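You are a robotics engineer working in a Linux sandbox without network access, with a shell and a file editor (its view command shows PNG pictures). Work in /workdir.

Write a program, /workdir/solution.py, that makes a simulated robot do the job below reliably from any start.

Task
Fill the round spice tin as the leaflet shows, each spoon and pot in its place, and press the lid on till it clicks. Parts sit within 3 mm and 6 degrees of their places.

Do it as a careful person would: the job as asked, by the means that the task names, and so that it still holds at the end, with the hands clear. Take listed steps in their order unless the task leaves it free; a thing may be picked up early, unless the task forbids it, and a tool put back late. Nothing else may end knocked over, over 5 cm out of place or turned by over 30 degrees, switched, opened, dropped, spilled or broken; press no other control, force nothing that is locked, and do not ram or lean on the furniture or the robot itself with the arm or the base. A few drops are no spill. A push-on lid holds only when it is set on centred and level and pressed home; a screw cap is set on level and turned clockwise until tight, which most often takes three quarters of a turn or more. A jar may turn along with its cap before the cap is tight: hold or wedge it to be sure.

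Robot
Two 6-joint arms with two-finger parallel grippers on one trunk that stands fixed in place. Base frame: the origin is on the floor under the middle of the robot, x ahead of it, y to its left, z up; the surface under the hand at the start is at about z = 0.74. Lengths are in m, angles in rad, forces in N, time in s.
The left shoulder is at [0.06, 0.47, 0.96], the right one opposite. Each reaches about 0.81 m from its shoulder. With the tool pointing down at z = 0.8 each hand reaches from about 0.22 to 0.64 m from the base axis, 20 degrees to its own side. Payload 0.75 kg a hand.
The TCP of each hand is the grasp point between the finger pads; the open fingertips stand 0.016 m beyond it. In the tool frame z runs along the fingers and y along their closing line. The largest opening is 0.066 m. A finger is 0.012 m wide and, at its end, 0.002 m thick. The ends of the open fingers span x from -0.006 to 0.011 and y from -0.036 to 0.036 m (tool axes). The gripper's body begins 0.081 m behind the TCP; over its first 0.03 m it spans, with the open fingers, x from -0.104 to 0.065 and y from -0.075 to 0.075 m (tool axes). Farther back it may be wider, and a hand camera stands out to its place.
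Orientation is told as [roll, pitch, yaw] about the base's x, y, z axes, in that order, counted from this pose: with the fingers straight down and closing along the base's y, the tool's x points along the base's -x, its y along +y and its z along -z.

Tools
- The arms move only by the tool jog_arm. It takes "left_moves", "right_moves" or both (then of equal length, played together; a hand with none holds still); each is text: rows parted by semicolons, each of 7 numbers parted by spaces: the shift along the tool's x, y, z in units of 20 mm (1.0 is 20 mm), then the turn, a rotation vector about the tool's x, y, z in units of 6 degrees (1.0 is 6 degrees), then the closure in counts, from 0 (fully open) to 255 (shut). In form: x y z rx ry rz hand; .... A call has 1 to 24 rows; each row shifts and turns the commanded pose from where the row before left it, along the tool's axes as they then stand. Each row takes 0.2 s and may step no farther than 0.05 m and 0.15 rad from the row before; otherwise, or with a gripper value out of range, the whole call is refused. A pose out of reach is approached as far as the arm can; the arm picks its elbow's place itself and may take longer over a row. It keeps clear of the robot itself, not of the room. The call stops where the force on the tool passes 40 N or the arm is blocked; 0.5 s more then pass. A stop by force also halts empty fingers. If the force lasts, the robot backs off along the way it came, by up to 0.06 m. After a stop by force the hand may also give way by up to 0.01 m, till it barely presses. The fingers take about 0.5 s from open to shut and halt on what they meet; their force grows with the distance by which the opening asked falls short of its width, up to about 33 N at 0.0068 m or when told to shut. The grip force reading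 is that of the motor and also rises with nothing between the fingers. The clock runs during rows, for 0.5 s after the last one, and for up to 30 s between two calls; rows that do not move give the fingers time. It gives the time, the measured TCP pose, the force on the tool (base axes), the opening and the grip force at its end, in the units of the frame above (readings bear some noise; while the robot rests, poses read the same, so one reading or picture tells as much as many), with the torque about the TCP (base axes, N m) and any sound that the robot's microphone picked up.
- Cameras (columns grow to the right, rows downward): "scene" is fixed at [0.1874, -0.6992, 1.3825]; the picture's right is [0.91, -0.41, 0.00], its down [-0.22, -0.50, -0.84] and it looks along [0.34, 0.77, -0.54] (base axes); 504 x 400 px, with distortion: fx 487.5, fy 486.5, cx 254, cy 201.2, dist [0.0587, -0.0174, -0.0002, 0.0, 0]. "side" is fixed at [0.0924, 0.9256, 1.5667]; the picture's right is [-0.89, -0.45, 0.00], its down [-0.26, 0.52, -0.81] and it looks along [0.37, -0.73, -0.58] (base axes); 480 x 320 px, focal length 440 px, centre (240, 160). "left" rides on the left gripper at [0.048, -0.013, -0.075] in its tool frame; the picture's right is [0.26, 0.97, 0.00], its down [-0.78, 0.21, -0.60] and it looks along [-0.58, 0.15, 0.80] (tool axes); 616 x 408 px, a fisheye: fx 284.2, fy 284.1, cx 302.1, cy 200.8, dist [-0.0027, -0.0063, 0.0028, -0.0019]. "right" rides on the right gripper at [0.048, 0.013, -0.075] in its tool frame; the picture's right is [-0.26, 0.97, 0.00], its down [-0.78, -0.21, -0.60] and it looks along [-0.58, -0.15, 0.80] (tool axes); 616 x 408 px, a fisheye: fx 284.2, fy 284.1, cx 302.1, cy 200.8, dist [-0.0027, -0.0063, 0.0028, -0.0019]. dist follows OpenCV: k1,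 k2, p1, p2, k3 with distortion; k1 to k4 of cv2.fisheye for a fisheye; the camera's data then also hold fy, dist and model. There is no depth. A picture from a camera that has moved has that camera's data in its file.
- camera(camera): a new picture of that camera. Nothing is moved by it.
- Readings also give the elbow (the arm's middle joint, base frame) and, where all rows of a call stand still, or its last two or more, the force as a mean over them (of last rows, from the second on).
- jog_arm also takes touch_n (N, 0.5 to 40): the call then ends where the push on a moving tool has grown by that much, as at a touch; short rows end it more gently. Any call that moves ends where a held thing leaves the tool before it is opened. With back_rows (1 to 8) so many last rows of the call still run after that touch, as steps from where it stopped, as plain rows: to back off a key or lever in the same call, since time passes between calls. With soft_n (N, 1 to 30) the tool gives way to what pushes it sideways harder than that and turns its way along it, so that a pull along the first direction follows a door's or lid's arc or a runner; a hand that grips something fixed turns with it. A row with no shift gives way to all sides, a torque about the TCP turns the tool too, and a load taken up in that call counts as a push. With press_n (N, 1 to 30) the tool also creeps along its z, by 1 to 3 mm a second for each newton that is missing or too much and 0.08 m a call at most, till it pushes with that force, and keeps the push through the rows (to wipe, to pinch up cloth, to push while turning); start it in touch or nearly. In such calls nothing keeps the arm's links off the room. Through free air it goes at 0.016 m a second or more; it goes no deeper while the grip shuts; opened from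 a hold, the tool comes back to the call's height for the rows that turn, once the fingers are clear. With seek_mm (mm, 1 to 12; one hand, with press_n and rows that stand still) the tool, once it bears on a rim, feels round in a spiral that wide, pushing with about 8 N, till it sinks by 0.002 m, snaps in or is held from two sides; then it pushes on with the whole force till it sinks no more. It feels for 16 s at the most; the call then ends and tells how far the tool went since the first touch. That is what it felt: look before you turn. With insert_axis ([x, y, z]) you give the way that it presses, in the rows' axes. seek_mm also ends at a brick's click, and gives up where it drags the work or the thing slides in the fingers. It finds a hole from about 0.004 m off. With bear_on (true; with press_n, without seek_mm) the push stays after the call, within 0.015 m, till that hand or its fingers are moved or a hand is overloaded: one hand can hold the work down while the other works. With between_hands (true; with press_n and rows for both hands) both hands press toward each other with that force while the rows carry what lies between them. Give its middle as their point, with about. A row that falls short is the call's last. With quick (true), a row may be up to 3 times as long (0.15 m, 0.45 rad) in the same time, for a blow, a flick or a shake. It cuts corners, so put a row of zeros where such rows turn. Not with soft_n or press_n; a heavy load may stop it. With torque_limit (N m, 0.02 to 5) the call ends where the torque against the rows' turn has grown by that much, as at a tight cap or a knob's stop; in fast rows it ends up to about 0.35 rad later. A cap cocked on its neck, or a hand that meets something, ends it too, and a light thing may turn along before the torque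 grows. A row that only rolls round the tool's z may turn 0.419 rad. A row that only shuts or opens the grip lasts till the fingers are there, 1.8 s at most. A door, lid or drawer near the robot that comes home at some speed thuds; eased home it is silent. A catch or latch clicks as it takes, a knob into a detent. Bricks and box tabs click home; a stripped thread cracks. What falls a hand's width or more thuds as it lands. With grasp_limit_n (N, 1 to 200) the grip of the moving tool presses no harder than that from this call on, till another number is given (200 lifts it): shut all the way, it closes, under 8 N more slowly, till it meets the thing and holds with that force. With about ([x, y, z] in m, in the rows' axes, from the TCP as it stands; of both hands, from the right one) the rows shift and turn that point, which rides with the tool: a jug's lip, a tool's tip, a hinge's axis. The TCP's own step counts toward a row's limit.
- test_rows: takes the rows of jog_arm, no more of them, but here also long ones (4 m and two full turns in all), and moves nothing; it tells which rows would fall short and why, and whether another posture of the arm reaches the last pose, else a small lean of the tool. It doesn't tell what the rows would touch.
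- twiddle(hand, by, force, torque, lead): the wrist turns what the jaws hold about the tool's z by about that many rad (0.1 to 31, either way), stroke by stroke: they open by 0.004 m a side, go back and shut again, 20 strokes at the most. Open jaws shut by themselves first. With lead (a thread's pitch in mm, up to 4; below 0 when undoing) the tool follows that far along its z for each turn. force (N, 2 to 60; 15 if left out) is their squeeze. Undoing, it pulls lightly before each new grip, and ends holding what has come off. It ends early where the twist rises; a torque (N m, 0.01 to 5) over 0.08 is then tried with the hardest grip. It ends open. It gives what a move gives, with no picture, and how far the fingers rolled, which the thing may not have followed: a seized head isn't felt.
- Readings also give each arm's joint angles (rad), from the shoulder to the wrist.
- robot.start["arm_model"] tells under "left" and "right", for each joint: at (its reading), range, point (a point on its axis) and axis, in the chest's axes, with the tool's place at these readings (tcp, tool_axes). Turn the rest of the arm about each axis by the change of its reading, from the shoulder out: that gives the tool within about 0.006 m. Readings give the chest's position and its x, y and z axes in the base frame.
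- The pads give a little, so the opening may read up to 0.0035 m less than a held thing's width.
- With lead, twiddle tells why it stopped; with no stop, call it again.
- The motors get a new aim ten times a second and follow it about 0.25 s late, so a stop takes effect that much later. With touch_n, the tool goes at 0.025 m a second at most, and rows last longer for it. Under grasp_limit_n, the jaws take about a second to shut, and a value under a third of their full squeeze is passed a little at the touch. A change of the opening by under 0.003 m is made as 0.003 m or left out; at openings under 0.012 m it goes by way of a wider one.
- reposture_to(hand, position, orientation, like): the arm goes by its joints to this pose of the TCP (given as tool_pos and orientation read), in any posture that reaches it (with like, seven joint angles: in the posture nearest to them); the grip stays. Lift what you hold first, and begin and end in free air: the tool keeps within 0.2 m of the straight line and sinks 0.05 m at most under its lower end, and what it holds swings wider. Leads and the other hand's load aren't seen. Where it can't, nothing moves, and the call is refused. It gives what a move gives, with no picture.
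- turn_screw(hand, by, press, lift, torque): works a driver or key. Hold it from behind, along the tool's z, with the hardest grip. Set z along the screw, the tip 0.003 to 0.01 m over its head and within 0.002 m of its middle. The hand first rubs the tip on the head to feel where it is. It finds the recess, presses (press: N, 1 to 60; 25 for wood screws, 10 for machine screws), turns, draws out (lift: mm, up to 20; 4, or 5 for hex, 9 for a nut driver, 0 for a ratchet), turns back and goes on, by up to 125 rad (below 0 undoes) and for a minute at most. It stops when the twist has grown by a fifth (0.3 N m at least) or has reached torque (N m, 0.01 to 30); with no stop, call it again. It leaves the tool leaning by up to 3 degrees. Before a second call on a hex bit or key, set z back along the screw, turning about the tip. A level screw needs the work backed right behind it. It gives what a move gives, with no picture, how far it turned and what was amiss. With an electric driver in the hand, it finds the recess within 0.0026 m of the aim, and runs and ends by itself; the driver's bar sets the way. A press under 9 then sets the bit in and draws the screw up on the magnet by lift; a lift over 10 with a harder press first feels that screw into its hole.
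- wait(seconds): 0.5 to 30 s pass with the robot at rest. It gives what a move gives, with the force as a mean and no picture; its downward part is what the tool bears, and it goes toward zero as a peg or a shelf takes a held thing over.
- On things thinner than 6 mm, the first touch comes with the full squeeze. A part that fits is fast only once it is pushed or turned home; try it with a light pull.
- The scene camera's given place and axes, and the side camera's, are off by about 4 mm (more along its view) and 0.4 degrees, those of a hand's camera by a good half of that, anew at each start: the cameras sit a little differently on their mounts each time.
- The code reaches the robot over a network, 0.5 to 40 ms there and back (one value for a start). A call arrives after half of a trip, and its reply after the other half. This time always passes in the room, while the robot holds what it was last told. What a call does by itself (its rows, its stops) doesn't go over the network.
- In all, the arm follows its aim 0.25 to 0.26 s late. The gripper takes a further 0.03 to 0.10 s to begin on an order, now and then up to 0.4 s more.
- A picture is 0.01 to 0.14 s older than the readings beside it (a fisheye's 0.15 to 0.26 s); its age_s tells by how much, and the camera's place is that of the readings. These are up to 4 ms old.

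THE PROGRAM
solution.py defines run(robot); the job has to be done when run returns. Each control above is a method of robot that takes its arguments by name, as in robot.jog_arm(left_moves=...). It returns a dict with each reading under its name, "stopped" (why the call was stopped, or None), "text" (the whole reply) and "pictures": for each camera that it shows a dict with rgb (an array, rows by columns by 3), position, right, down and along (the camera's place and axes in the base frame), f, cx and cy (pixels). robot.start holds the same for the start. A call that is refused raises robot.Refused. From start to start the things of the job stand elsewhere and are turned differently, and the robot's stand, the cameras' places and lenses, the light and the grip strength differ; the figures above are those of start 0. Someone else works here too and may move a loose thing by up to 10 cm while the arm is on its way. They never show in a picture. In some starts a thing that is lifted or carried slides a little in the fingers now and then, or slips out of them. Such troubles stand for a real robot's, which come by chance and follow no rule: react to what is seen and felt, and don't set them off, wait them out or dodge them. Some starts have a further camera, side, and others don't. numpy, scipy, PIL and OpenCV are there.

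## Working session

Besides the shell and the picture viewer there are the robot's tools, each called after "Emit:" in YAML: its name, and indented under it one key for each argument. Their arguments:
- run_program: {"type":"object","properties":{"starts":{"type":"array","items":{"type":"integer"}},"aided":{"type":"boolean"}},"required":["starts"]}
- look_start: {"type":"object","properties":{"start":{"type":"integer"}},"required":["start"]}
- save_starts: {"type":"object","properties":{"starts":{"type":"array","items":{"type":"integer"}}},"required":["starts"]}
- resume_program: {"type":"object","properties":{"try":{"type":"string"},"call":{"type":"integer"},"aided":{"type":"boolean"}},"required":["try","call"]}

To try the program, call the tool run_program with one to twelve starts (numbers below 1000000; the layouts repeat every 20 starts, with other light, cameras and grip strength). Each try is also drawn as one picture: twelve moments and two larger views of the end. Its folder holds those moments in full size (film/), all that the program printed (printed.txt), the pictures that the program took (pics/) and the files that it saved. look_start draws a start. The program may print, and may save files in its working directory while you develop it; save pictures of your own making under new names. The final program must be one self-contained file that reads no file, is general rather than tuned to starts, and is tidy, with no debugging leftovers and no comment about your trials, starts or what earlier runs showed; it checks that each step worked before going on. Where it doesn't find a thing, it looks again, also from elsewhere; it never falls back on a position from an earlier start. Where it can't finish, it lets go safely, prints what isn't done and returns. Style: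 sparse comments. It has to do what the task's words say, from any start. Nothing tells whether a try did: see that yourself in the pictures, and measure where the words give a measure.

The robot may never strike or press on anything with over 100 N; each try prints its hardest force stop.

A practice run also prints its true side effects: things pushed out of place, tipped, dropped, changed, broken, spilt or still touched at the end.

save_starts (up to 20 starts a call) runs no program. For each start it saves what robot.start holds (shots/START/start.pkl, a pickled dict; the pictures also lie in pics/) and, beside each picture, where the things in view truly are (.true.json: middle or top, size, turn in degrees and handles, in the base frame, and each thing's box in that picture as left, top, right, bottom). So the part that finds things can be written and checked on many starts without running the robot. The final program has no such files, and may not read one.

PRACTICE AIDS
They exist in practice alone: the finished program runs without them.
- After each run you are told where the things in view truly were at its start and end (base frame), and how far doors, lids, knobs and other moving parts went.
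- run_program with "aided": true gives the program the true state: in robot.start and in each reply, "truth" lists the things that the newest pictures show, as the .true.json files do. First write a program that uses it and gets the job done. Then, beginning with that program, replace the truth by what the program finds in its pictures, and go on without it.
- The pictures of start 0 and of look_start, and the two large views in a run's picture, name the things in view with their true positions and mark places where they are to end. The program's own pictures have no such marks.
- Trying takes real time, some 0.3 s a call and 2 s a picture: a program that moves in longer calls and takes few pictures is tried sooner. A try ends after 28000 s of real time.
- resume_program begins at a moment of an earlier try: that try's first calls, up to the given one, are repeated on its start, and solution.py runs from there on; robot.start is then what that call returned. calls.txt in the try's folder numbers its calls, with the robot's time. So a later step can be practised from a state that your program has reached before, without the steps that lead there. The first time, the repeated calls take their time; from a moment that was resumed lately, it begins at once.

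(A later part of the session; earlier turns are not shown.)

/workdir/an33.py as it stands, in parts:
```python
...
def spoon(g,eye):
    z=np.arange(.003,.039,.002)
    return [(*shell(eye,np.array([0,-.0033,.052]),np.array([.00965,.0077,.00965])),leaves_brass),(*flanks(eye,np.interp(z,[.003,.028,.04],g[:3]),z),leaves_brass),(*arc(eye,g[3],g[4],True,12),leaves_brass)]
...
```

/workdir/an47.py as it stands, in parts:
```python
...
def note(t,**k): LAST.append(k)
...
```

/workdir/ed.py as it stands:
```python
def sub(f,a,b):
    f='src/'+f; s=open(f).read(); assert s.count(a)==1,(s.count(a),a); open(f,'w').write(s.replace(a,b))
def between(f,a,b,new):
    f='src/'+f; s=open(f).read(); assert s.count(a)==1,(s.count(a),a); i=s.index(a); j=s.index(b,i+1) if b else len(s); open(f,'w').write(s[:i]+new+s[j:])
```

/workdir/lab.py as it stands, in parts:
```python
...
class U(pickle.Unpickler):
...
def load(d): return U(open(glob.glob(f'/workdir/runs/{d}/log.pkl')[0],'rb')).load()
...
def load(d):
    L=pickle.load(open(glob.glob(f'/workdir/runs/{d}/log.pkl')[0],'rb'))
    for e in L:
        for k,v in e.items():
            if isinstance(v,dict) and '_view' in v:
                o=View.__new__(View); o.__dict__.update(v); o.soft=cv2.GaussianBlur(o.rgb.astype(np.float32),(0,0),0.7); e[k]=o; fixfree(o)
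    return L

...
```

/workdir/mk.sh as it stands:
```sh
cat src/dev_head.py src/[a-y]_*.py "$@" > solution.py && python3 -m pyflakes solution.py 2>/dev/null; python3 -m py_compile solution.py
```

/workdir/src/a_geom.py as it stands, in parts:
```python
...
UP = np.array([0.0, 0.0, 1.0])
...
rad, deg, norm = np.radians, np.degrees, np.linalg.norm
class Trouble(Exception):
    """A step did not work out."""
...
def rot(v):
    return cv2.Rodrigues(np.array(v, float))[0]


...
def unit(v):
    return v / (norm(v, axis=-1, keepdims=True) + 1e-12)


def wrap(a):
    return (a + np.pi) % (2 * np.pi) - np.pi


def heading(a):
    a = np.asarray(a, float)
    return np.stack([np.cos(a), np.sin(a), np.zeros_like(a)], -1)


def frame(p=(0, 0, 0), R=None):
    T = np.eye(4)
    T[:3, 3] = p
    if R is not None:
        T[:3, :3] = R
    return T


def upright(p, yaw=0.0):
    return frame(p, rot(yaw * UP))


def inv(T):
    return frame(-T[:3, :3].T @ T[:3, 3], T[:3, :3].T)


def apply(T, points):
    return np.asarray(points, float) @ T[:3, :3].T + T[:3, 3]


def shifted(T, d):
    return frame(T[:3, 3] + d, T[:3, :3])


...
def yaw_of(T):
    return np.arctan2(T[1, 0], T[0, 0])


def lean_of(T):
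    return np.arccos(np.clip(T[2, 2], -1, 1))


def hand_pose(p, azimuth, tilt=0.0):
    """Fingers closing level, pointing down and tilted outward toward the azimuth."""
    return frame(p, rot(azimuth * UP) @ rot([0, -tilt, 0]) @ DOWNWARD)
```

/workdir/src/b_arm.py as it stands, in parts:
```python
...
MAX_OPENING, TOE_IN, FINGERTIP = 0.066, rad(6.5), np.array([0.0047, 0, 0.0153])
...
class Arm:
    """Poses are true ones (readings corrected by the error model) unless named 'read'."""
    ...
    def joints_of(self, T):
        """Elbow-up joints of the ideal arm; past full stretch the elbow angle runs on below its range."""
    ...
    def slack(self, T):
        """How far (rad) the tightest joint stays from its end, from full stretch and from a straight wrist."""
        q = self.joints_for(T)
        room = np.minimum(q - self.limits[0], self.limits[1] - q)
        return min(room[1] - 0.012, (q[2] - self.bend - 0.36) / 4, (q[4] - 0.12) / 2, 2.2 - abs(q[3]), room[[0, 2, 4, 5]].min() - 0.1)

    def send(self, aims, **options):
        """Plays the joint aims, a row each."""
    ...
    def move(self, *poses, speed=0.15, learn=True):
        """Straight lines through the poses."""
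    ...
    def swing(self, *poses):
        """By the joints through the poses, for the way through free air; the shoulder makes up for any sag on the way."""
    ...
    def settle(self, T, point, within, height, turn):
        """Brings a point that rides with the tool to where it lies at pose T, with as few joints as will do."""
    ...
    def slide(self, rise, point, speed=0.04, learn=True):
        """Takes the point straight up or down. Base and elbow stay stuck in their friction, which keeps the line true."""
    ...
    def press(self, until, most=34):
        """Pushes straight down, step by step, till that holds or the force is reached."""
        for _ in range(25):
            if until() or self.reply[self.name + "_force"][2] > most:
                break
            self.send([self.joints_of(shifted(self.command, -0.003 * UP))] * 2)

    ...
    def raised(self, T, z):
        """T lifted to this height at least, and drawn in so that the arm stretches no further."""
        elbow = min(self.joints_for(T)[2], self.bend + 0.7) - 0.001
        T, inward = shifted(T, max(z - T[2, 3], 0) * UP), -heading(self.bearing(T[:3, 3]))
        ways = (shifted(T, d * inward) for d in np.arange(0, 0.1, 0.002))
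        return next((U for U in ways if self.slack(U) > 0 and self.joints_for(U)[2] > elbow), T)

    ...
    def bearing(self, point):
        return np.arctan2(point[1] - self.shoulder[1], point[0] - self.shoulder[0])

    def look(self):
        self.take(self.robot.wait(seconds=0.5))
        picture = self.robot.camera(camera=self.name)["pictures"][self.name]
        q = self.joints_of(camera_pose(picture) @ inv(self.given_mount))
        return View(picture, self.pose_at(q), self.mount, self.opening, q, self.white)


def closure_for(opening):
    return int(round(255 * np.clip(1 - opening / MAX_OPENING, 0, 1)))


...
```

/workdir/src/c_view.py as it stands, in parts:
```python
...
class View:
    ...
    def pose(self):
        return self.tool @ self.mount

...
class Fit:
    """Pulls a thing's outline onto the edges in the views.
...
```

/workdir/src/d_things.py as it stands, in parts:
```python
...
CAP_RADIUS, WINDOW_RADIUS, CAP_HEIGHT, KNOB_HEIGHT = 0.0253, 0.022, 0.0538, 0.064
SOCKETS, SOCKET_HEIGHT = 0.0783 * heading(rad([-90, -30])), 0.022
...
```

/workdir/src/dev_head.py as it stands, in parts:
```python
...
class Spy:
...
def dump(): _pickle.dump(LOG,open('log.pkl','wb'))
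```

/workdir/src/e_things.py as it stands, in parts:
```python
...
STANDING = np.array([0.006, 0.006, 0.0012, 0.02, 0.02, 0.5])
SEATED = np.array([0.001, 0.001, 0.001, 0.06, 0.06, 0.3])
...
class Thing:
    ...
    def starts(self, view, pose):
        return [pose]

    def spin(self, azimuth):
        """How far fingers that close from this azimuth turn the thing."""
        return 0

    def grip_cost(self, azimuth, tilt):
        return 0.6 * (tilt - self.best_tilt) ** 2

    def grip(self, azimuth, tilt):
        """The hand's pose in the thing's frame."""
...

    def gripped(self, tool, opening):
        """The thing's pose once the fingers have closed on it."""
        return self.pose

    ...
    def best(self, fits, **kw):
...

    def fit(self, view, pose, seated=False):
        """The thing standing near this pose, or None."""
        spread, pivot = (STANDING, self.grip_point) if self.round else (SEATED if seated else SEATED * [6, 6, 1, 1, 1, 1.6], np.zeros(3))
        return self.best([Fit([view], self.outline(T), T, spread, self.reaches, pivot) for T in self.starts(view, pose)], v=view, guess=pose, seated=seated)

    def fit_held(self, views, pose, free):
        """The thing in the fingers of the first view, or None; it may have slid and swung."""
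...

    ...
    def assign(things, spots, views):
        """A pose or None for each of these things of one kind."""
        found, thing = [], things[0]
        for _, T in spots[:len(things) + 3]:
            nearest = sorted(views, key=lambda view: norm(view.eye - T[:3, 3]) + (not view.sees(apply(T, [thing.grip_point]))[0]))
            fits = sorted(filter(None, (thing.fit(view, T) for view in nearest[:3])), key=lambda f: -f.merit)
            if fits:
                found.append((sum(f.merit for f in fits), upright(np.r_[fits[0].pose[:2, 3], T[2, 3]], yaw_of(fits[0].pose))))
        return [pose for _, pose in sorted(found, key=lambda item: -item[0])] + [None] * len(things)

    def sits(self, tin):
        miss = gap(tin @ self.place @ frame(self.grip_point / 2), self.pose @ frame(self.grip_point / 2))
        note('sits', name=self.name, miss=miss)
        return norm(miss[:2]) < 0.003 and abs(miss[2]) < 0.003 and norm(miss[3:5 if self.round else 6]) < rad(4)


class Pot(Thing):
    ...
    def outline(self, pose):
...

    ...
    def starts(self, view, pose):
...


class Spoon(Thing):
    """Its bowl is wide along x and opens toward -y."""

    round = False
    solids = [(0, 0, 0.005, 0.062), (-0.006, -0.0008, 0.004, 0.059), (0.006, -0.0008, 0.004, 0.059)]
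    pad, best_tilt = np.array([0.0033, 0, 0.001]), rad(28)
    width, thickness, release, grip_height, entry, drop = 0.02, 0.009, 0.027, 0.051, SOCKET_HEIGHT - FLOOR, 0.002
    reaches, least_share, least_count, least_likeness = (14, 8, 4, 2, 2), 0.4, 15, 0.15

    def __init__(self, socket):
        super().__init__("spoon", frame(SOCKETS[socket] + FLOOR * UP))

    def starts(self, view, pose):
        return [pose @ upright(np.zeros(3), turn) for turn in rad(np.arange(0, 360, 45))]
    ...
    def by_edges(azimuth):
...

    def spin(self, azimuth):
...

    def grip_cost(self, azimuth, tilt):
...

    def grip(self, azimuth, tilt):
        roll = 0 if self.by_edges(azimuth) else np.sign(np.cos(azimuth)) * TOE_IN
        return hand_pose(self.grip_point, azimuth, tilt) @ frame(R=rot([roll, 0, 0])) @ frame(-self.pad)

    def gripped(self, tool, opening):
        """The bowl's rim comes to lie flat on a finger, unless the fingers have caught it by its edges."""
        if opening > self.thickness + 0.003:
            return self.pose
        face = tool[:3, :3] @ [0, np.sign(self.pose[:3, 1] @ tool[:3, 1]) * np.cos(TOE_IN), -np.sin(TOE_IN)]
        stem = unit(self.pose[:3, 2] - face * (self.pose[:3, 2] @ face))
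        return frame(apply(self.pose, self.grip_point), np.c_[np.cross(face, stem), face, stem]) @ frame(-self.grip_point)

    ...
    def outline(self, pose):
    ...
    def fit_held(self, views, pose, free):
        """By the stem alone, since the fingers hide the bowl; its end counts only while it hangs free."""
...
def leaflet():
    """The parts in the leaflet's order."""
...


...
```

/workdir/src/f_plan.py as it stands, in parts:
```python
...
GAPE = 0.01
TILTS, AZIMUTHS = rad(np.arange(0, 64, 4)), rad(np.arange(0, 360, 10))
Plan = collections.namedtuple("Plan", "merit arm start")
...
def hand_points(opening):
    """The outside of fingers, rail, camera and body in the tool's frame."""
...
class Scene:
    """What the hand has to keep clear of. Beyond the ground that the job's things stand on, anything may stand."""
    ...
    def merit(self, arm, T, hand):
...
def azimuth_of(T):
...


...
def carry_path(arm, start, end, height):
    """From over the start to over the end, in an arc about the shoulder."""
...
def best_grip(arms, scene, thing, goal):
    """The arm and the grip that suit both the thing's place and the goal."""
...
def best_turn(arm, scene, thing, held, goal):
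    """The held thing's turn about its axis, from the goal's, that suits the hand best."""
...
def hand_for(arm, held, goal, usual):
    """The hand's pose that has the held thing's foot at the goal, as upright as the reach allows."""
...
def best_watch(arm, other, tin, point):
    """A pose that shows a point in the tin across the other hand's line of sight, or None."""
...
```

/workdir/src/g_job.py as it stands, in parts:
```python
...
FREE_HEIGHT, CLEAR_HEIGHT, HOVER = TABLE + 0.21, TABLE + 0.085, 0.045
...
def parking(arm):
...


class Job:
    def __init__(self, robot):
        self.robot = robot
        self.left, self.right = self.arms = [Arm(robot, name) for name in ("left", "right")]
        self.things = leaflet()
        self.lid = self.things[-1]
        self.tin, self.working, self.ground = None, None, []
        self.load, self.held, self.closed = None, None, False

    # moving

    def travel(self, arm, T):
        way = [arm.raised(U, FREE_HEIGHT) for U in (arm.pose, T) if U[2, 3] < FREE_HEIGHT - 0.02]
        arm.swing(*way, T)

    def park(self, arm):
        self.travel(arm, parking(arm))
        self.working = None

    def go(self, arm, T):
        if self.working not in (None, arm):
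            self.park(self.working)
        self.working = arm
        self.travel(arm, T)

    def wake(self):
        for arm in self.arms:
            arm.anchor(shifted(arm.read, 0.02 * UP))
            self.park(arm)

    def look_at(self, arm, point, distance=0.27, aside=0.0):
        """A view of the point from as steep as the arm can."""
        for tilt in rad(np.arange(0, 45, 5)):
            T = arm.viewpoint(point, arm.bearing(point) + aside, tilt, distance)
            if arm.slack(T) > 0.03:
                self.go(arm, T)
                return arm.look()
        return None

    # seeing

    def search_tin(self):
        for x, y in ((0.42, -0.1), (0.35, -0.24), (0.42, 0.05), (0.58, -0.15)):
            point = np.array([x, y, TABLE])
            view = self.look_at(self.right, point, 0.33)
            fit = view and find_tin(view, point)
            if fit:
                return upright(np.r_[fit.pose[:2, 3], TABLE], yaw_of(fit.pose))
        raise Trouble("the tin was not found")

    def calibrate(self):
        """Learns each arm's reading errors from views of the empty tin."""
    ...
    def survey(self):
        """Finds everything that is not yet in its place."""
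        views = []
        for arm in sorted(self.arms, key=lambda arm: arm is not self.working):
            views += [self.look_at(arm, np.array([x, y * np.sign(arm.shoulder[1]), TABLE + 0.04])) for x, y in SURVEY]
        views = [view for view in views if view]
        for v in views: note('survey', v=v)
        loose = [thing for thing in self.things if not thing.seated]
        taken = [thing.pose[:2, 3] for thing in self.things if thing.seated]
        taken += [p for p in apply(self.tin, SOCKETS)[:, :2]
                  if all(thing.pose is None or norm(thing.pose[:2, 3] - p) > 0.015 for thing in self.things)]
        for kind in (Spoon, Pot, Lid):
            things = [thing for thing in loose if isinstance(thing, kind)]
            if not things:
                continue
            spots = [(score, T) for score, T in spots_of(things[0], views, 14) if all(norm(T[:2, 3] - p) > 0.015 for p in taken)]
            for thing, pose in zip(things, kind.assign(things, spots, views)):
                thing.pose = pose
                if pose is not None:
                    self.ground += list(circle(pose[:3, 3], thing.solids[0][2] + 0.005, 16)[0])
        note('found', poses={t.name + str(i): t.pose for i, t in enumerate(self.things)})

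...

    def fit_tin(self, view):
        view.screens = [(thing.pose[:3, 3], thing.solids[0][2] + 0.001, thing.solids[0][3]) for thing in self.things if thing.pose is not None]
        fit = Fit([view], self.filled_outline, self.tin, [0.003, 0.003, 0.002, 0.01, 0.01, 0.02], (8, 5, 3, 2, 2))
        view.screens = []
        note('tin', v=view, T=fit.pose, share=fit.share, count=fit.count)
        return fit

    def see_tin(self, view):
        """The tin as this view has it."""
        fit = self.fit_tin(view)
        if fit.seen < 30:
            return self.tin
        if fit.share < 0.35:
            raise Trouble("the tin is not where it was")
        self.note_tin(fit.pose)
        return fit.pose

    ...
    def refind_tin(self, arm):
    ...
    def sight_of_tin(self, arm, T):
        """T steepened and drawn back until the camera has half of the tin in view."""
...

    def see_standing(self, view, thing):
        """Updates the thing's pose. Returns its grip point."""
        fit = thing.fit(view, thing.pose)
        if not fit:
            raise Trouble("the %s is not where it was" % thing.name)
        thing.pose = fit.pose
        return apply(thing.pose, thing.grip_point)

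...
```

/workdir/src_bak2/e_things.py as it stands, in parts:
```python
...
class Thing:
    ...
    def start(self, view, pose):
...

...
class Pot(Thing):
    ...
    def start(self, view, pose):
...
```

```bash
cd /workdir && cp -r src src_bak3 && cat > /tmp/e3.py <<'E'
from ed import *
# things
sub('e_things.py','''    def fit(self, view, pose, seated=False):
        """The thing standing near this pose, or None."""
        spread, pivot = (STANDING, self.grip_point) if self.round else (SEATED if seated else SEATED * [6, 6, 1, 1, 1, 1.6], np.zeros(3))
        return self.best([Fit([view], self.outline(T), T, spread, self.reaches, pivot) for T in self.starts(view, pose)], v=view, guess=pose, seated=seated)
''','''    def fit(self, views, pose, seated=False):
        """The thing standing near this pose, or None."""
        spread, pivot = (STANDING, self.grip_point) if self.round else (SEATED if seated else SEATED * [6, 6, 1, 1, 1, 1.6], np.zeros(3))
        return self.best([Fit(views, self.outline(T), T, spread, self.reaches, pivot) for T in self.starts(views[0], pose)], v=views[0], w=views[-1], guess=pose, seated=seated)
''')
sub('e_things.py','(thing.fit(view, T) for view','(thing.fit([view], T) for view')
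sub('e_things.py','''        """A pose or None for each of these things of one kind."""''','''        """A pose or None for each of these things of one kind; the first gets the one that stands farthest to a side."""''')
sub('e_things.py','''        return [pose for _, pose in sorted(found, key=lambda item: -item[0])] + [None] * len(things)
''','''        poses = [pose for _, pose in sorted(found, key=lambda item: -item[0])[:len(things)]]
        return sorted(poses, key=lambda T: -abs(T[1, 3])) + [None] * len(things)
''')
sub('e_things.py',"norm(miss[3:5 if self.round else 6]) < rad(4)","norm(miss[3:5]) < rad(3.5) and (self.round or abs(miss[5]) < rad(4))")
sub('e_things.py','''        roll = 0 if self.by_edges(azimuth) else np.sign(np.cos(azimuth)) * TOE_IN
        return hand_pose(self.grip_point, azimuth, tilt) @ frame(R=rot([roll, 0, 0])) @ frame(-self.pad)
''','''        if self.by_edges(azimuth):
            return super().grip(azimuth, tilt)
        hand = hand_pose(np.zeros(3), azimuth, tilt) @ frame(R=rot([np.sign(np.cos(azimuth)) * TOE_IN, 0, 0]))
        return frame(self.grip_point, rot(-self.hang * heading(self.spin(azimuth)))) @ hand @ frame(-self.pad)
''')
sub('e_things.py',"np.c_[np.cross(face, stem), face, stem])","np.c_[np.cross(face, stem), face, stem] @ rot([self.hang, 0, 0]))")
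sub('e_things.py','''    """Its bowl is wide along x and opens toward -y."""''','''    """Its bowl is wide along x and opens toward -y. Gripped by the bowl, its stem swings by hang toward +y."""''')
sub('e_things.py',"pad, best_tilt = np.array([0.0033, 0, 0.001]), rad(28)","pad, best_tilt, hang = np.array([0.0033, 0, 0.001]), rad(28), rad(3.5)")
# job
between('g_job.py','class Job:','    def wake(self):','''class Job:
    """load is the thing in the working hand, held its pose in that tool's frame, source the hand's pose where it was taken."""

    def __init__(self, robot):
        self.robot = robot
        self.left, self.right = self.arms = [Arm(robot, name) for name in ("left", "right")]
        self.things = leaflet()
        self.lid = self.things[-1]
        self.tin, self.ground = None, []
        self.working = self.watching = None
        self.load = self.held = self.source = None

    # moving

    def travel(self, arm, T):
        way = [arm.raised(U, FREE_HEIGHT) for U in (arm.pose, T) if U[2, 3] < FREE_HEIGHT - 0.02]
        arm.swing(*way, T)

    def park(self, arm):
        self.travel(arm, parking(arm))
        self.working = None

    def go(self, arm, T):
        if self.working not in (None, arm):
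            self.park(self.working)
        self.working = arm
        self.travel(arm, T)

    def watch(self, point):
        """Brings the idle hand's camera to bear on the point, if it can."""
        idle = self.left if self.working is self.right else self.right
        T = best_watch(idle, self.working, self.tin, point)
        if T is not None:
            self.watching = idle
            idle.swing(T)

    def end_watch(self):
        if self.watching:
            self.watching.swing(parking(self.watching))
            self.watching = None

''')
between('g_job.py','        loose = [thing for thing in self.things if not thing.seated]','        for kind in (Spoon','''        loose = [thing for thing in self.things if not self.placed(thing)]
        taken = [thing.pose[:2, 3] for thing in self.things if self.placed(thing)] + list(apply(self.tin, SOCKETS)[:, :2])
''')
sub('g_job.py','''                thing.pose = pose
                if pose is not None:''','''                thing.pose, thing.seated = pose, False
                if pose is not None:''')
between('g_job.py','    def fit_tin(self, view):','    def see_tin(','''    def screened(self, view, but=None):
        """The view, told what stands in the way."""
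        if self.load:
            self.load.pose = self.working.pose @ self.held
        view.screens = [(thing.pose[:3, 3], thing.solids[0][2] + 0.001, thing.solids[0][3])
                        for thing in self.things if thing.pose is not None and thing is not but]
        return view

    def fit_tin(self, view):
        fit = Fit([self.screened(view)], self.filled_outline, self.tin, [0.003, 0.003, 0.002, 0.01, 0.01, 0.02], (8, 5, 3, 2, 2))
        note('tin', v=view, T=fit.pose, share=fit.share, count=fit.count)
        return fit

''')
between('g_job.py','    def see_standing(self','zzzz' and None,'''    def aligned(self, views, thing):
        """The tin's pose in the first view. The other views are made to agree with it, and all are screened for the thing."""
        tins = [self.see_tin(view) for view in views]
        for view, tin in zip(views, tins):
            self.screened(view, thing).tool = tins[0] @ inv(tin) @ view.tool
        return tins[0]

    def see_standing(self, views, thing):
        """Updates the thing's pose. Returns its grip point."""
        fit = thing.fit([self.screened(view, thing) for view in views], thing.pose)
        if not fit:
            thing.pose = None
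            raise Trouble("the %s is not where it was" % thing.name)
        thing.pose = fit.pose
        return apply(thing.pose, thing.grip_point)

    def see_seated(self, views, thing):
        """Updates the pose of a thing in its place, and whether it sits well. Returns where its grip point should be."""
        tin = self.aligned(views, thing)
        fit = thing.fit(views, upright((tin @ thing.place)[:3, 3], yaw_of(thing.pose)), seated=True)
        if not fit:
            thing.pose, thing.seated = None, False
            raise Trouble("the %s is not in its place" % thing.name)
        thing.pose = fit.pose
        thing.seated = thing.sits(tin)
        return apply(tin @ thing.place, thing.grip_point)

    def see_held(self, free=True):
        """Updates how the load lies in the hand. Returns the tin's pose."""
        views = [arm.look() for arm in (self.working, self.watching) if arm]
        self.check_grip()
        tin = self.aligned(views, self.load)
        fit = self.load.fit_held(views, views[0].tool @ self.held, free)
        if fit:
            self.held = inv(views[0].tool) @ fit.pose
        elif free:
            raise Trouble("the %s was not seen in the hand" % self.load.name)
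        return tin

    def inspect(self, things):
        """Sees from three sides whether these things sit in their places."""
        point = np.mean([apply(self.tin @ thing.place, thing.grip_point) for thing in things], 0)
        arm = min(self.arms, key=lambda arm: norm(point - arm.shoulder))
        views = [self.look_at(arm, point, 0.165 + 0.005 * len(things), aside, 10) for aside in rad([-60, 60, 0])]
        views = [view for view in reversed(views) if view]
        if not views:
            raise Trouble("the tin is out of reach")
        for thing in things:
            self.see_seated(views, thing)

    # handling

    def placed(self, thing):
        return thing.pose is not None and thing is not self.load and norm((self.tin @ thing.place - thing.pose)[:3, 3]) < 0.008

    def scene(self, *but):
        return Scene(self.tin, [thing for thing in self.things if thing not in but], self.ground)

    def check_grip(self):
        if self.working.opening < self.load.thickness - 0.007:
            thing, self.load = self.load, None
            thing.pose = None
            raise Trouble("the %s has slipped out" % thing.name)

    def close_on(self, thing, plan, see):
        """Grips the thing, whose pose see(views, thing) keeps up to date."""
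        def aim(point, height):
            return frame(point + height * UP, plan.start[:3, :3]) @ frame(-thing.pad)

        arm = plan.arm
        arm.closure = closure_for(thing.width + GAPE)
        self.go(arm, shifted(plan.start, HOVER * UP))
        point = see([arm.look()], thing)
        arm.settle(aim(point, 0.035), thing.pad, within=0.001, height=0.004, turn=rad(2))
        arm.slide(point[2] - apply(arm.pose, thing.pad)[2], thing.pad, 0.06)
        point = see([arm.look()], thing)
        arm.settle(aim(point, 0), thing.pad, within=0.001, height=0.003, turn=rad(4))
        arm.grip(0, rows=5)
        thing.seated = False
        held = inv(arm.pose) @ thing.gripped(arm.pose, arm.opening)
        note('gripped', name=thing.name, opening=arm.opening, held=held)
        if not thing.thickness - 0.007 < arm.opening < thing.width + 0.003:
            raise Trouble("the %s was not gripped" % thing.name)
        self.load, self.source = thing, arm.pose
        self.held = shifted(held, [0, -apply(held, thing.grip_point)[1], 0])

    def let_go(self):
        """Opens and rises."""
        arm, thing = self.working, self.load
        thing.pose = arm.pose @ self.held
        arm.grip(max(thing.release, arm.opening + 0.008), rows=4)
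        self.load = None
        arm.slide(0.035, thing.pad, 0.06)

    def draw_rest(self, other):
        """Where the other spoon is hard to reach, draws their rest a little nearer by the spoon in the hand."""
        arm, apart = self.working, (self.load.pose - other.pose)[:3, 3] * [1, 1, 0]
        plan = best_grip(self.arms, self.scene(self.load, other), other, self.tin @ other.place)
        if norm(apart) < 0.08 and (not plan or plan.merit < -8.5):
            arm.slide(0.005, self.held[:3, 3])
            arm.move(shifted(arm.pose, 0.03 * unit(apart)), speed=0.03)
            self.source, other.pose = shifted(self.source, 0.03 * unit(apart)), shifted(other.pose, 0.03 * unit(apart))
            note('msg', text='drew the rest')

    def put(self):
        """Takes the load to its place, lets go and sees whether it sits."""
        arm, thing = self.working, self.load
        place = thing.place @ upright(np.zeros(3), best_turn(arm, self.scene(thing), thing, self.held, self.tin @ thing.place))
        usual = self.tin @ place @ inv(self.held)

        def aim(height, ahead=0.0):
            return hand_for(arm, self.held, shifted(tin @ place, height * UP + ahead * heading(azimuth_of(usual))), usual)

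        def height():
            return (arm.pose @ self.held)[2, 3] - (tin @ place)[2, 3]

        def slide_to(level, speed=0.04, learn=True):
            arm.slide(level - height(), self.held[:3, 3], speed, learn)

        arm.slide(0.025, self.held[:3, 3], 0.06)
        over = arm.raised(usual, CLEAR_HEIGHT + thing.grip_height)
        arm.swing(*carry_path(arm, arm.pose, self.sight_of_tin(arm, over), over[2, 3]))
        tin = self.see_held()
        arm.swing(arm.raised(aim(0), over[2, 3]))
        arm.move(aim(thing.entry + 0.02, 0.003), speed=0.08)
        if not thing.round:
            self.watch(apply(tin @ place, thing.entry * UP))
        for ahead in (0, 0, -0.002, 0.002, -0.0035, 0.0035):
            tin = self.see_held()
            arm.settle(aim(thing.entry + 0.018, ahead), self.held[:3, 3], within=0.001, height=0.004, turn=rad(1.5))
            slide_to(thing.entry + 0.006)
            arm.settle(aim(thing.entry + 0.006, ahead), self.held[:3, 3], within=0.0006, height=0.003, turn=rad(5))
            slide_to(max(thing.entry - 0.01, thing.drop), 0.025, False)
            tin = self.see_held(free=False)
            mouth = apply(inv(tin @ place) @ arm.pose @ self.held, (thing.entry - height()) * UP)
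            note('down', name=thing.name, miss=np.r_[mouth[:2], height()], lean=lean_of(arm.pose @ self.held))
            if height() < thing.entry - 0.005 and norm(mouth[:2]) < 0.0035:
                break
            slide_to(thing.entry + 0.02, learn=False)
        else:
            raise Trouble("the %s did not go in" % thing.name)
        if height() > thing.drop + 0.002:
            slide_to(thing.drop, 0.025, False)
        self.end_watch()
        self.let_go()
        if thing.round:
            self.see_seated([arm.look()], thing)
        else:
            self.inspect([thing])

    def square_up(self, spoon):
        """Turns and rights a spoon in its socket by closing the fingers flat on its bowl."""
        yaw = yaw_of(spoon.pose) + np.clip(wrap(yaw_of(self.tin) - yaw_of(spoon.pose)), -rad(48), rad(48))
        scene, hand = self.scene(spoon), hand_points(spoon.width + GAPE)
        grips = [(tilt, upright((self.tin @ spoon.place)[:3, 3], yaw) @ spoon.grip(flip, tilt)) for flip in (0, np.pi) for tilt in TILTS]
        plan = max((Plan(scene.merit(arm, T, hand) - 5 * spoon.grip_cost(0, tilt), arm, T) for arm in self.arms for tilt, T in grips),
                   key=lambda plan: plan.merit)
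        note('plan', name='square', h=plan.arm.name, merit=plan.merit, start=plan.start, end=plan.start)
        if plan.merit == -np.inf:
            raise Trouble("no grip was found to turn the spoon")
        self.close_on(spoon, plan, self.see_seated)
        arm, socket = plan.arm, frame((self.see_tin(plan.arm.look()) @ spoon.place)[:3, 3])
        stem = unit(apply(inv(socket) @ arm.pose @ self.held, spoon.grip_point))
        note('msg', text='stem %s' % (deg(stem[:2]).round(1),))
        goal = socket @ frame(R=rot(np.cross(stem, UP))) @ inv(socket) @ arm.pose
        arm.settle(goal, (inv(arm.pose) @ socket)[:3, 3], within=0.0008, height=0.003, turn=rad(1.3))
        self.let_go()
        self.inspect([spoon])

    def fetch(self, thing):
        if thing.pose is None:
            raise Trouble("the %s was not found" % thing.name)
        plan = best_grip(self.arms, self.scene(thing), thing, self.tin @ thing.place)
        if not plan:
            raise Trouble("no grip was found for the %s" % thing.name)
        self.close_on(thing, plan, self.see_standing)
        for other in self.things:
            if not thing.round and not other.round and other is not thing and other.pose is not None and not self.placed(other):
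                self.draw_rest(other)

    def press_lid(self):
        """Presses the knob with the shut fingertips till the lid snaps home."""
        def aim(arm, height):
            top = apply(self.lid.pose, (KNOB_HEIGHT + height) * UP)
            return hand_pose(top, arm.bearing(top)) @ frame(-FINGERTIP)

        arm = max(self.arms, key=lambda arm: min(arm.slack(aim(arm, 0)), 0.15) + 0.01 * (arm is self.working))
        arm.closure = closure_for(0)
        self.go(arm, aim(arm, 0.04))
        self.see_seated([arm.look()], self.lid)
        if self.lid.seated:
            arm.settle(aim(arm, 0.025), FINGERTIP, within=0.0015, height=0.005, turn=rad(3))
            arm.slide(aim(arm, 0.004)[2, 3] - arm.pose[2, 3], FINGERTIP)
            arm.press(lambda: self.snapped)
            arm.press(lambda: False, arm.reply[arm.name + "_force"][2] + 3)
            arm.send([arm.joints_of(shifted(arm.read, 0.035 * UP))] * 2)
            self.see_seated([arm.look()], self.lid)
            self.lid.seated &= self.snapped

    def set_back(self):
        """Puts the load down where it was taken from."""
        self.travel(self.working, shifted(self.source, 0.035 * UP))
        self.working.settle(shifted(self.source, 0.03 * UP), self.held[:3, 3], within=0.001, height=0.004, turn=rad(3))
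        self.working.slide(self.source[2, 3] + 0.002 - self.working.pose[2, 3], self.held[:3, 3], learn=False)
        self.let_go()

    def come_clear(self):
        """Takes the hands up from whatever they are at."""
        self.end_watch()
        arm = self.working
        if arm and not self.load and arm.closure == closure_for(0) and arm.opening > 0.002:
            arm.grip(arm.opening + 0.012, rows=4)
        if arm and arm.pose[2, 3] < CLEAR_HEIGHT + 0.02:
            arm.slide(0.04, np.zeros(3), learn=False)

    def recover(self, give_up_load):
        self.come_clear()
        if self.load:
            self.check_grip()
            if give_up_load:
                self.set_back()
        if not self.load:
            for arm in self.arms:
                arm.closure = closure_for(MAX_OPENING)
        self.refind_tin(self.working if self.load else self.right)
        if not self.load:
            self.survey()

    # the whole

    @property
    def snapped(self):
        return any(word in arm.sounds for arm in self.arms for word in ("snap", "click"))

    @property
    def done(self):
        return self.snapped and all(thing.seated for thing in self.things)

    def advance(self):
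        """The next step of the leaflet, or a correction."""
        thing = self.load or next((thing for thing in self.things if not thing.seated), None)
        if thing is None:
            return self.press_lid()
        if thing is self.lid and not self.load and not self.placed(thing):
            self.inspect(self.things[:-1])
            thing = next(thing for thing in self.things if not thing.seated)
        if not thing.round and self.placed(thing):
            self.square_up(thing)
        else:
            if not self.load:
                self.fetch(thing)
            self.put()
        print(thing.name[:2] + '-+'[int(thing.seated)], end=' ')

    def work(self):
        self.wake()
        self.calibrate()
        self.survey()
        troubles, in_a_row = 0, 0
        for _ in range(40):
            if self.done or troubles > 4:
                break
            try:
                if in_a_row:
                    self.recover(in_a_row > 2)
                self.advance()
                in_a_row = 0
            except Trouble as trouble:
                print(trouble, self.robot.n)
                note('msg', text=str(trouble))
                troubles, in_a_row = troubles + 1, in_a_row + 1

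    def leave(self):
        self.come_clear()
        if self.load:
            self.set_back()
        if self.working:
            self.park(self.working)
''')
sub('g_job.py','''    def look_at(self, arm, point, distance=0.27, aside=0.0):
        """A view of the point from as steep as the arm can."""
        for tilt in rad(np.arange(0, 45, 5)):''','''    def look_at(self, arm, point, distance=0.27, aside=0.0, least_tilt=0):
        """A view of the point from as steep as the arm can."""
        for tilt in rad(np.arange(least_tilt, 45, 5)):''')
E
python3 /tmp/e3.py; cat > ex8.py <<'E'


def run(robot):
    robot=Spy(robot); j=Job(robot)
    try: j.work(); j.leave(); print('DONE' if j.done else 'not done', robot.n)
    except Trouble as e: print(e)
    finally: dump()
E
sh mk.sh ex8.py; cat lv.py; grep -n "def sees" -A16 src/c_view.py | head -3
```

```text
# usage: lv.py run [text from to] | [pic i j k ...]
from lab import *
import lab
lab.note=lambda *a,**k:0
def tru(TR,name,T):
    c=apply(T,[0,0,{'spoon':.031,'lid':.032,'spice tin':.022}.get(name,.027)]); t=[t for t in TR if t['name'].endswith(name)]
    if not t: return ''
    t=min(t,key=lambda t:norm(c-t['centre'])); return '| err %s yaw %d tilt %d'%((c-t['centre'])*1e3,t['yaw'],t['tilt'])
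def txt(L,a=0,b=10**9,calls=False):
    n=0; TR=[]; np.set_printoptions(precision=1)
    for i,e in enumerate(L):
        t=e['tag']
        if t=='call': n=e['n']
        if t=='call' and e['r'].get('truth'): TR=e['r']['truth']
        if not a<=i<b: continue
        P=lambda T:'%s yaw %.0f lean %.1f'%(T[:3,3]*1e3,deg(yaw_of(T)),deg(lean_of(T)))
        if t=='call':
            r=e['r']
            if calls or r.get('stopped') or 'sound' in r.get('text','').lower() or 'hear' in r.get('text',''):
                h='left' if 'left_moves' in e['kw'] else 'right'
                print(i,'#',n,e['name'],h,round(r.get('time',0),1),r.get('stopped'),np.array(r.get(h+'_tool_pos',0))*1e3,np.array(r.get(h+'_force',0)),r.get(h+'_opening'),[r[k] for k in r if 'sound' in k])
        elif t=='fit': print(i,'#',n,'fit',e['name'],'%.2f/%d n%d'%(e['share'],e['count'],e['n']),P(e['T']),'d',(e['T'][:3,3]-e['guess'][:3,3])*1e3,tru(TR,e['name'],e['T']))
        elif t=="tin" and (calls or e["share"]<.5): print(i,'#',n,'tin','%.2f/%d'%(e['share'],e['count']),P(e['T']),tru(TR,'spice tin',e['T']))
        elif t=='plan': print(i,'#',n,'PLAN',e['name'],e['h'],'merit %.1f tilt %.0f az %.0f -> %.0f'%(e['merit'],deg(np.arccos(-e['start'][2,2])),deg(azimuth_of(e['start'])),deg(azimuth_of(e['end']))))
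        elif t=='gripped': print(i,'#',n,'gripped',e['opening'])
        elif t=='down': print(i,'#',n,'down',e['miss']*1e3,'lean %.1f'%deg(e['lean']))
        elif t=='sits': print(i,'#',n,'SITS',e['name'],e['miss'][:3]*1e3,deg(e['miss'][3:]))
        elif t=='calib': print(i,'#',n,'calib',P(e['tin']),np.abs(e['misses']).mean(0))
        elif t=='msg': print(i,'#',n,'MSG',e['text'])
def pic(L,idx,out='v/a.png',cols=3):
    ims=[]
    for i in idx:
        e=L[i]; v=e['v']
        if e['tag']=='fit':
            th=[t for t in leaflet() if t.name==e['name']][0]; T=e['T']
            r={'spoon':(77,51),'lid':(308,204)}.get(th.name,(154,102)); im,d=big(v,v.project(apply(T,th.grip_point*(.65 if th.name=='spoon' else 1))),r,308/r[0],.75); O=th.outline(T)
        else: im,d=big(v,s=1,g=.75); T=e.get('T'); O=tin_outline
        if T is not None:
            for p,_,_ in O(apply(inv(T),v.eye)):
                if len(p): d(v.project(apply(T,p)),(255,0,255),1)
        cv2.putText(im,str(i),(5,20),0,.7,(255,255,0),2); ims.append(im)
    mont(ims,out,min(cols,len(ims)))
if __name__=='__main__':
    L=load(sys.argv[1]); m=sys.argv[2] if len(sys.argv)>2 else 't'; a=[int(x) for x in sys.argv[3:]]
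    if m=='p': pic(L,a)
    else: txt(L,*a,calls=m=='c')
62:    def sees(self, points):
63-        """Which points are in the picture and not behind a finger or a screen (an upright cylinder)."""
64-        free = self.sample(self.project(points), self.free, cv2.INTER_NEAREST) > 0
```

Emit:
run_program:
  starts: [0,1,9,18]
  aided: true

```text
start 0: the program ran to its end; ended at 1084 s after 675 calls; force stops 0; side effects: none; picture: runs/022_start0/film.png
truly, at the start (base frame, m): spice tin middle [0.422, -0.116, 0.762], turned -85.0 degrees; salt pot middle [0.403, 0.117, 0.767], turned 82.0 degrees; chilli pot middle [0.502, 0.047, 0.767], turned 90.0 degrees; turmeric pot middle [0.304, 0.123, 0.767], turned 108.0 degrees; cardamom pot middle [0.294, 0.043, 0.767], turned 87.0 degrees; cumin pot middle [0.556, 0.143, 0.767], turned 91.0 degrees; pepper pot middle [0.403, 0.04, 0.767], turned 110.0 degrees; coriander pot middle [0.486, 0.147, 0.767], turned 85.0 degrees; spice spoon middle [0.65, 0.121, 0.779], turned -86.0 degrees; spice spoon middle [0.655, 0.051, 0.779], turned -86.0 degrees; spice tin lid middle [0.668, -0.134, 0.772], turned 91.0 degrees; mister pump middle [0.409, 0.215, 0.817], turned -90.0 degrees; mister cap middle [0.33, 0.225, 0.765], turned 90.0 degrees; spray button middle [0.33, 0.288, 0.756], turned -90.0 degrees; mister bottle middle [0.39, 0.362, 0.81], turned -90.0 degrees; mister collar middle [0.41, 0.28, 0.76], turned 90.0 degrees
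truly, at the end (base frame, m): spice tin middle [0.413, -0.12, 0.762], turned -86.0 degrees; salt pot middle [0.413, -0.12, 0.771], turned -41.0 degrees; chilli pot middle [0.417, -0.185, 0.771], turned -75.0 degrees; turmeric pot middle [0.472, -0.148, 0.771], turned -57.0 degrees; cardamom pot middle [0.467, -0.085, 0.771], turned -39.0 degrees; cumin pot middle [0.41, -0.056, 0.771], turned -25.0 degrees; pepper pot middle [0.355, -0.092, 0.771], turned 133.0 degrees; coriander pot middle [0.36, -0.155, 0.771], turned -11.0 degrees; spice spoon middle [0.377, -0.189, 0.775], turned -84.0 degrees; spice spoon middle [0.336, -0.125, 0.775], turned -85.0 degrees; spice tin lid middle [0.668, -0.134, 0.772], turned 91.0 degrees; mister pump middle [0.409, 0.215, 0.817], turned -90.0 degrees; mister bottle middle [0.39, 0.362, 0.81], turned -90.0 degrees; spray button middle [0.33, 0.288, 0.756], turned -90.0 degrees; mister cap middle [0.33, 0.225, 0.765], turned 90.0 degrees; cone lid middle [0.317, -0.33, 0.75], turned 90.0 degrees
sp- sp+ sp- sp- sp+ sa+ ca+ tu+ ch+ co+ pe+ cu+ no grip was found to turn the spoon 527
no grip was found to turn the spoon 562
no grip was found to turn the spoon 599
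no grip was found to turn the spoon 636
no grip was found to turn the spoon 673
not done 675

start 1: the program ran to its end; ended at 1140 s after 698 calls; force stops 0; side effects: none; picture: runs/022_start1/film.png
truly, at the start (base frame, m): spice tin middle [0.382, -0.122, 0.762], turned -84.0 degrees; salt pot middle [0.406, 0.135, 0.767], turned 104.0 degrees; chilli pot middle [0.508, 0.047, 0.767], turned 98.0 degrees; turmeric pot middle [0.325, 0.135, 0.767], turned 92.0 degrees; cardamom pot middle [0.295, 0.039, 0.767], turned 85.0 degrees; cumin pot middle [0.561, 0.144, 0.767], turned 100.0 degrees; pepper pot middle [0.425, 0.031, 0.767], turned 83.0 degrees; coriander pot middle [0.487, 0.131, 0.767], turned 92.0 degrees; spice spoon middle [0.683, 0.135, 0.779], turned -87.0 degrees; spice spoon middle [0.686, 0.065, 0.779], turned -87.0 degrees; spice tin lid middle [0.621, -0.108, 0.772], turned 87.0 degrees; mister pump middle [0.409, 0.215, 0.817], turned -90.0 degrees; mister cap middle [0.33, 0.225, 0.765], turned 90.0 degrees; kulfi cone middle [0.426, -0.319, 0.764], turned -90.0 degrees; cone lid middle [0.317, -0.33, 0.75], turned 90.0 degrees; spray button middle [0.33, 0.288, 0.756], turned -90.0 degrees
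truly, at the end (base frame, m): spice tin middle [0.348, -0.133, 0.762], turned -85.0 degrees; salt pot middle [0.348, -0.133, 0.771], turned -22.0 degrees; chilli pot middle [0.353, -0.197, 0.771], turned -57.0 degrees; turmeric pot middle [0.407, -0.161, 0.771], turned -63.0 degrees; cardamom pot middle [0.4, -0.097, 0.771], turned -40.0 degrees; cumin pot middle [0.342, -0.07, 0.771], turned -17.0 degrees; pepper pot middle [0.289, -0.106, 0.771], turned 68.0 degrees; coriander pot middle [0.295, -0.171, 0.771], turned -53.0 degrees; spice spoon middle [0.315, -0.204, 0.775], turned -83.0 degrees; spice spoon middle [0.271, -0.14, 0.775], turned -86.0 degrees; spice tin lid middle [0.348, -0.133, 0.806], turned 32.0 degrees; mister pump middle [0.409, 0.215, 0.817], turned -90.0 degrees; mister bottle middle [0.39, 0.362, 0.81], turned -90.0 degrees; kulfi cone middle [0.426, -0.319, 0.764], turned -90.0 degrees; cone lid middle [0.317, -0.33, 0.75], turned 90.0 degrees; mister cap middle [0.33, 0.225, 0.765], turned 90.0 degrees
sp- sp+ the spoon is not where it was 190
sp+ sa+ ca+ tu+ ch+ co+ pe+ cu+ li+ the lid is not in its place 567
the lid was not found 614
no grip was found to turn the spoon 661
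no grip was found to turn the spoon 696
not done 698

start 9: the program ran to its end; ended at 1105 s after 685 calls; force stops 0; side effects: none; picture: runs/022_start9/film.png
truly, at the start (base frame, m): spice tin middle [0.418, -0.108, 0.762], turned -86.0 degrees; salt pot middle [0.406, 0.134, 0.767], turned 90.0 degrees; chilli pot middle [0.478, 0.048, 0.767], turned 90.0 degrees; turmeric pot middle [0.336, 0.124, 0.767], turned 86.0 degrees; cardamom pot middle [0.332, 0.049, 0.767], turned 92.0 degrees; cumin pot middle [0.56, 0.103, 0.767], turned 61.0 degrees; pepper pot middle [0.405, 0.046, 0.767], turned 82.0 degrees; coriander pot middle [0.477, 0.136, 0.767], turned 99.0 degrees; spice spoon middle [0.677, 0.126, 0.779], turned -75.0 degrees; spice spoon middle [0.695, 0.058, 0.779], turned -75.0 degrees; spice tin lid middle [0.648, -0.113, 0.772], turned 91.0 degrees; mister pump middle [0.409, 0.215, 0.817], turned -90.0 degrees; mister cap middle [0.33, 0.225, 0.765], turned 90.0 degrees; kulfi cone middle [0.426, -0.319, 0.764], turned -90.0 degrees; cone lid middle [0.317, -0.33, 0.75], turned 90.0 degrees; spray button middle [0.33, 0.288, 0.756], turned -90.0 degrees
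truly, at the end (base frame, m): spice tin middle [0.403, -0.116, 0.762], turned -92.0 degrees; salt pot middle [0.403, -0.115, 0.771], turned -24.0 degrees; chilli pot middle [0.4, -0.181, 0.771], turned 18.0 degrees; turmeric pot middle [0.458, -0.149, 0.771], turned -65.0 degrees; cardamom pot middle [0.459, -0.086, 0.771], turned -30.0 degrees; cumin pot middle [0.405, -0.051, 0.771], turned -50.0 degrees; pepper pot middle [0.348, -0.081, 0.771], turned 29.0 degrees; coriander pot middle [0.346, -0.146, 0.771], turned -3.0 degrees; spice spoon middle [0.361, -0.183, 0.775], turned -91.0 degrees; spice spoon middle [0.325, -0.114, 0.775], turned -92.0 degrees; spice tin lid middle [0.648, -0.113, 0.772], turned 91.0 degrees; mister pump middle [0.409, 0.215, 0.817], turned -90.0 degrees; mister bottle middle [0.39, 0.362, 0.81], turned -90.0 degrees; kulfi cone middle [0.426, -0.319, 0.764], turned -90.0 degrees; cone lid middle [0.317, -0.33, 0.75], turned 90.0 degrees; kulfi cone middle [0.426, -0.391, 0.764], turned -90.0 degrees
sp- sp- sp+ sp- the tin is not where it was 282
sp+ sa+ ca+ tu+ ch+ co+ the pepper pot is not where it was 499
pe+ cu+ no grip was found to turn the spoon 611
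no grip was found to turn the spoon 646
no grip was found to turn the spoon 683
not done 685

start 18: the program ran to its end; ended at 691 s after 421 calls; force stops 0; side effects: none; picture: runs/022_start18/film.png
truly, at the start (base frame, m): spice tin middle [0.404, -0.118, 0.762], turned -100.0 degrees; salt pot middle [0.399, 0.13, 0.767], turned 69.0 degrees; chilli pot middle [0.502, 0.039, 0.767], turned 88.0 degrees; turmeric pot middle [0.314, 0.143, 0.767], turned 114.0 degrees; cardamom pot middle [0.313, 0.051, 0.767], turned 82.0 degrees; cumin pot middle [0.552, 0.137, 0.767], turned 90.0 degrees; pepper pot middle [0.421, 0.05, 0.767], turned 105.0 degrees; coriander pot middle [0.485, 0.125, 0.767], turned 90.0 degrees; spice spoon middle [0.674, 0.121, 0.779], turned -107.0 degrees; spice spoon middle [0.654, 0.054, 0.779], turned -107.0 degrees; spice tin lid middle [0.647, -0.11, 0.772], turned 90.0 degrees; mister pump middle [0.409, 0.215, 0.817], turned -90.0 degrees; mister cap middle [0.33, 0.225, 0.765], turned 90.0 degrees; spray button middle [0.33, 0.288, 0.756], turned -90.0 degrees; mister collar middle [0.41, 0.28, 0.76], turned 90.0 degrees; kulfi cone middle [0.426, -0.319, 0.764], turned -90.0 degrees
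truly, at the end (base frame, m): spice tin middle [0.4, -0.117, 0.762], turned -103.0 degrees; salt pot middle [0.451, -0.156, 0.776], turned 142.0 degrees; chilli pot middle [0.502, 0.039, 0.767], turned 88.0 degrees; turmeric pot middle [0.314, 0.143, 0.767], turned 114.0 degrees; cardamom pot middle [0.313, 0.051, 0.767], turned 82.0 degrees; cumin pot middle [0.552, 0.137, 0.767], turned 90.0 degrees; pepper pot middle [0.421, 0.05, 0.767], turned 105.0 degrees; coriander pot middle [0.485, 0.125, 0.767], turned 90.0 degrees; spice spoon middle [0.347, -0.174, 0.775], turned -101.0 degrees; spice spoon middle [0.325, -0.099, 0.775], turned -105.0 degrees; spice tin lid middle [0.647, -0.11, 0.772], turned 90.0 degrees; mister pump middle [0.409, 0.215, 0.817], turned -90.0 degrees; mister bottle middle [0.39, 0.362, 0.81], turned -90.0 degrees; spray button middle [0.33, 0.288, 0.756], turned -90.0 degrees; kulfi cone middle [0.426, -0.319, 0.764], turned -90.0 degrees; cone lid middle [0.317, -0.33, 0.75], turned 90.0 degrees
sp- sp- sp+ sp+ the left arm was stopped: stopped in row 4 (left hand): the held thing left the tool; the commanded pose is now the measured one 307
the salt pot has slipped out 308
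the salt pot was not found 345
the salt pot was not found 382
the salt pot was not found 419
not done 421
```

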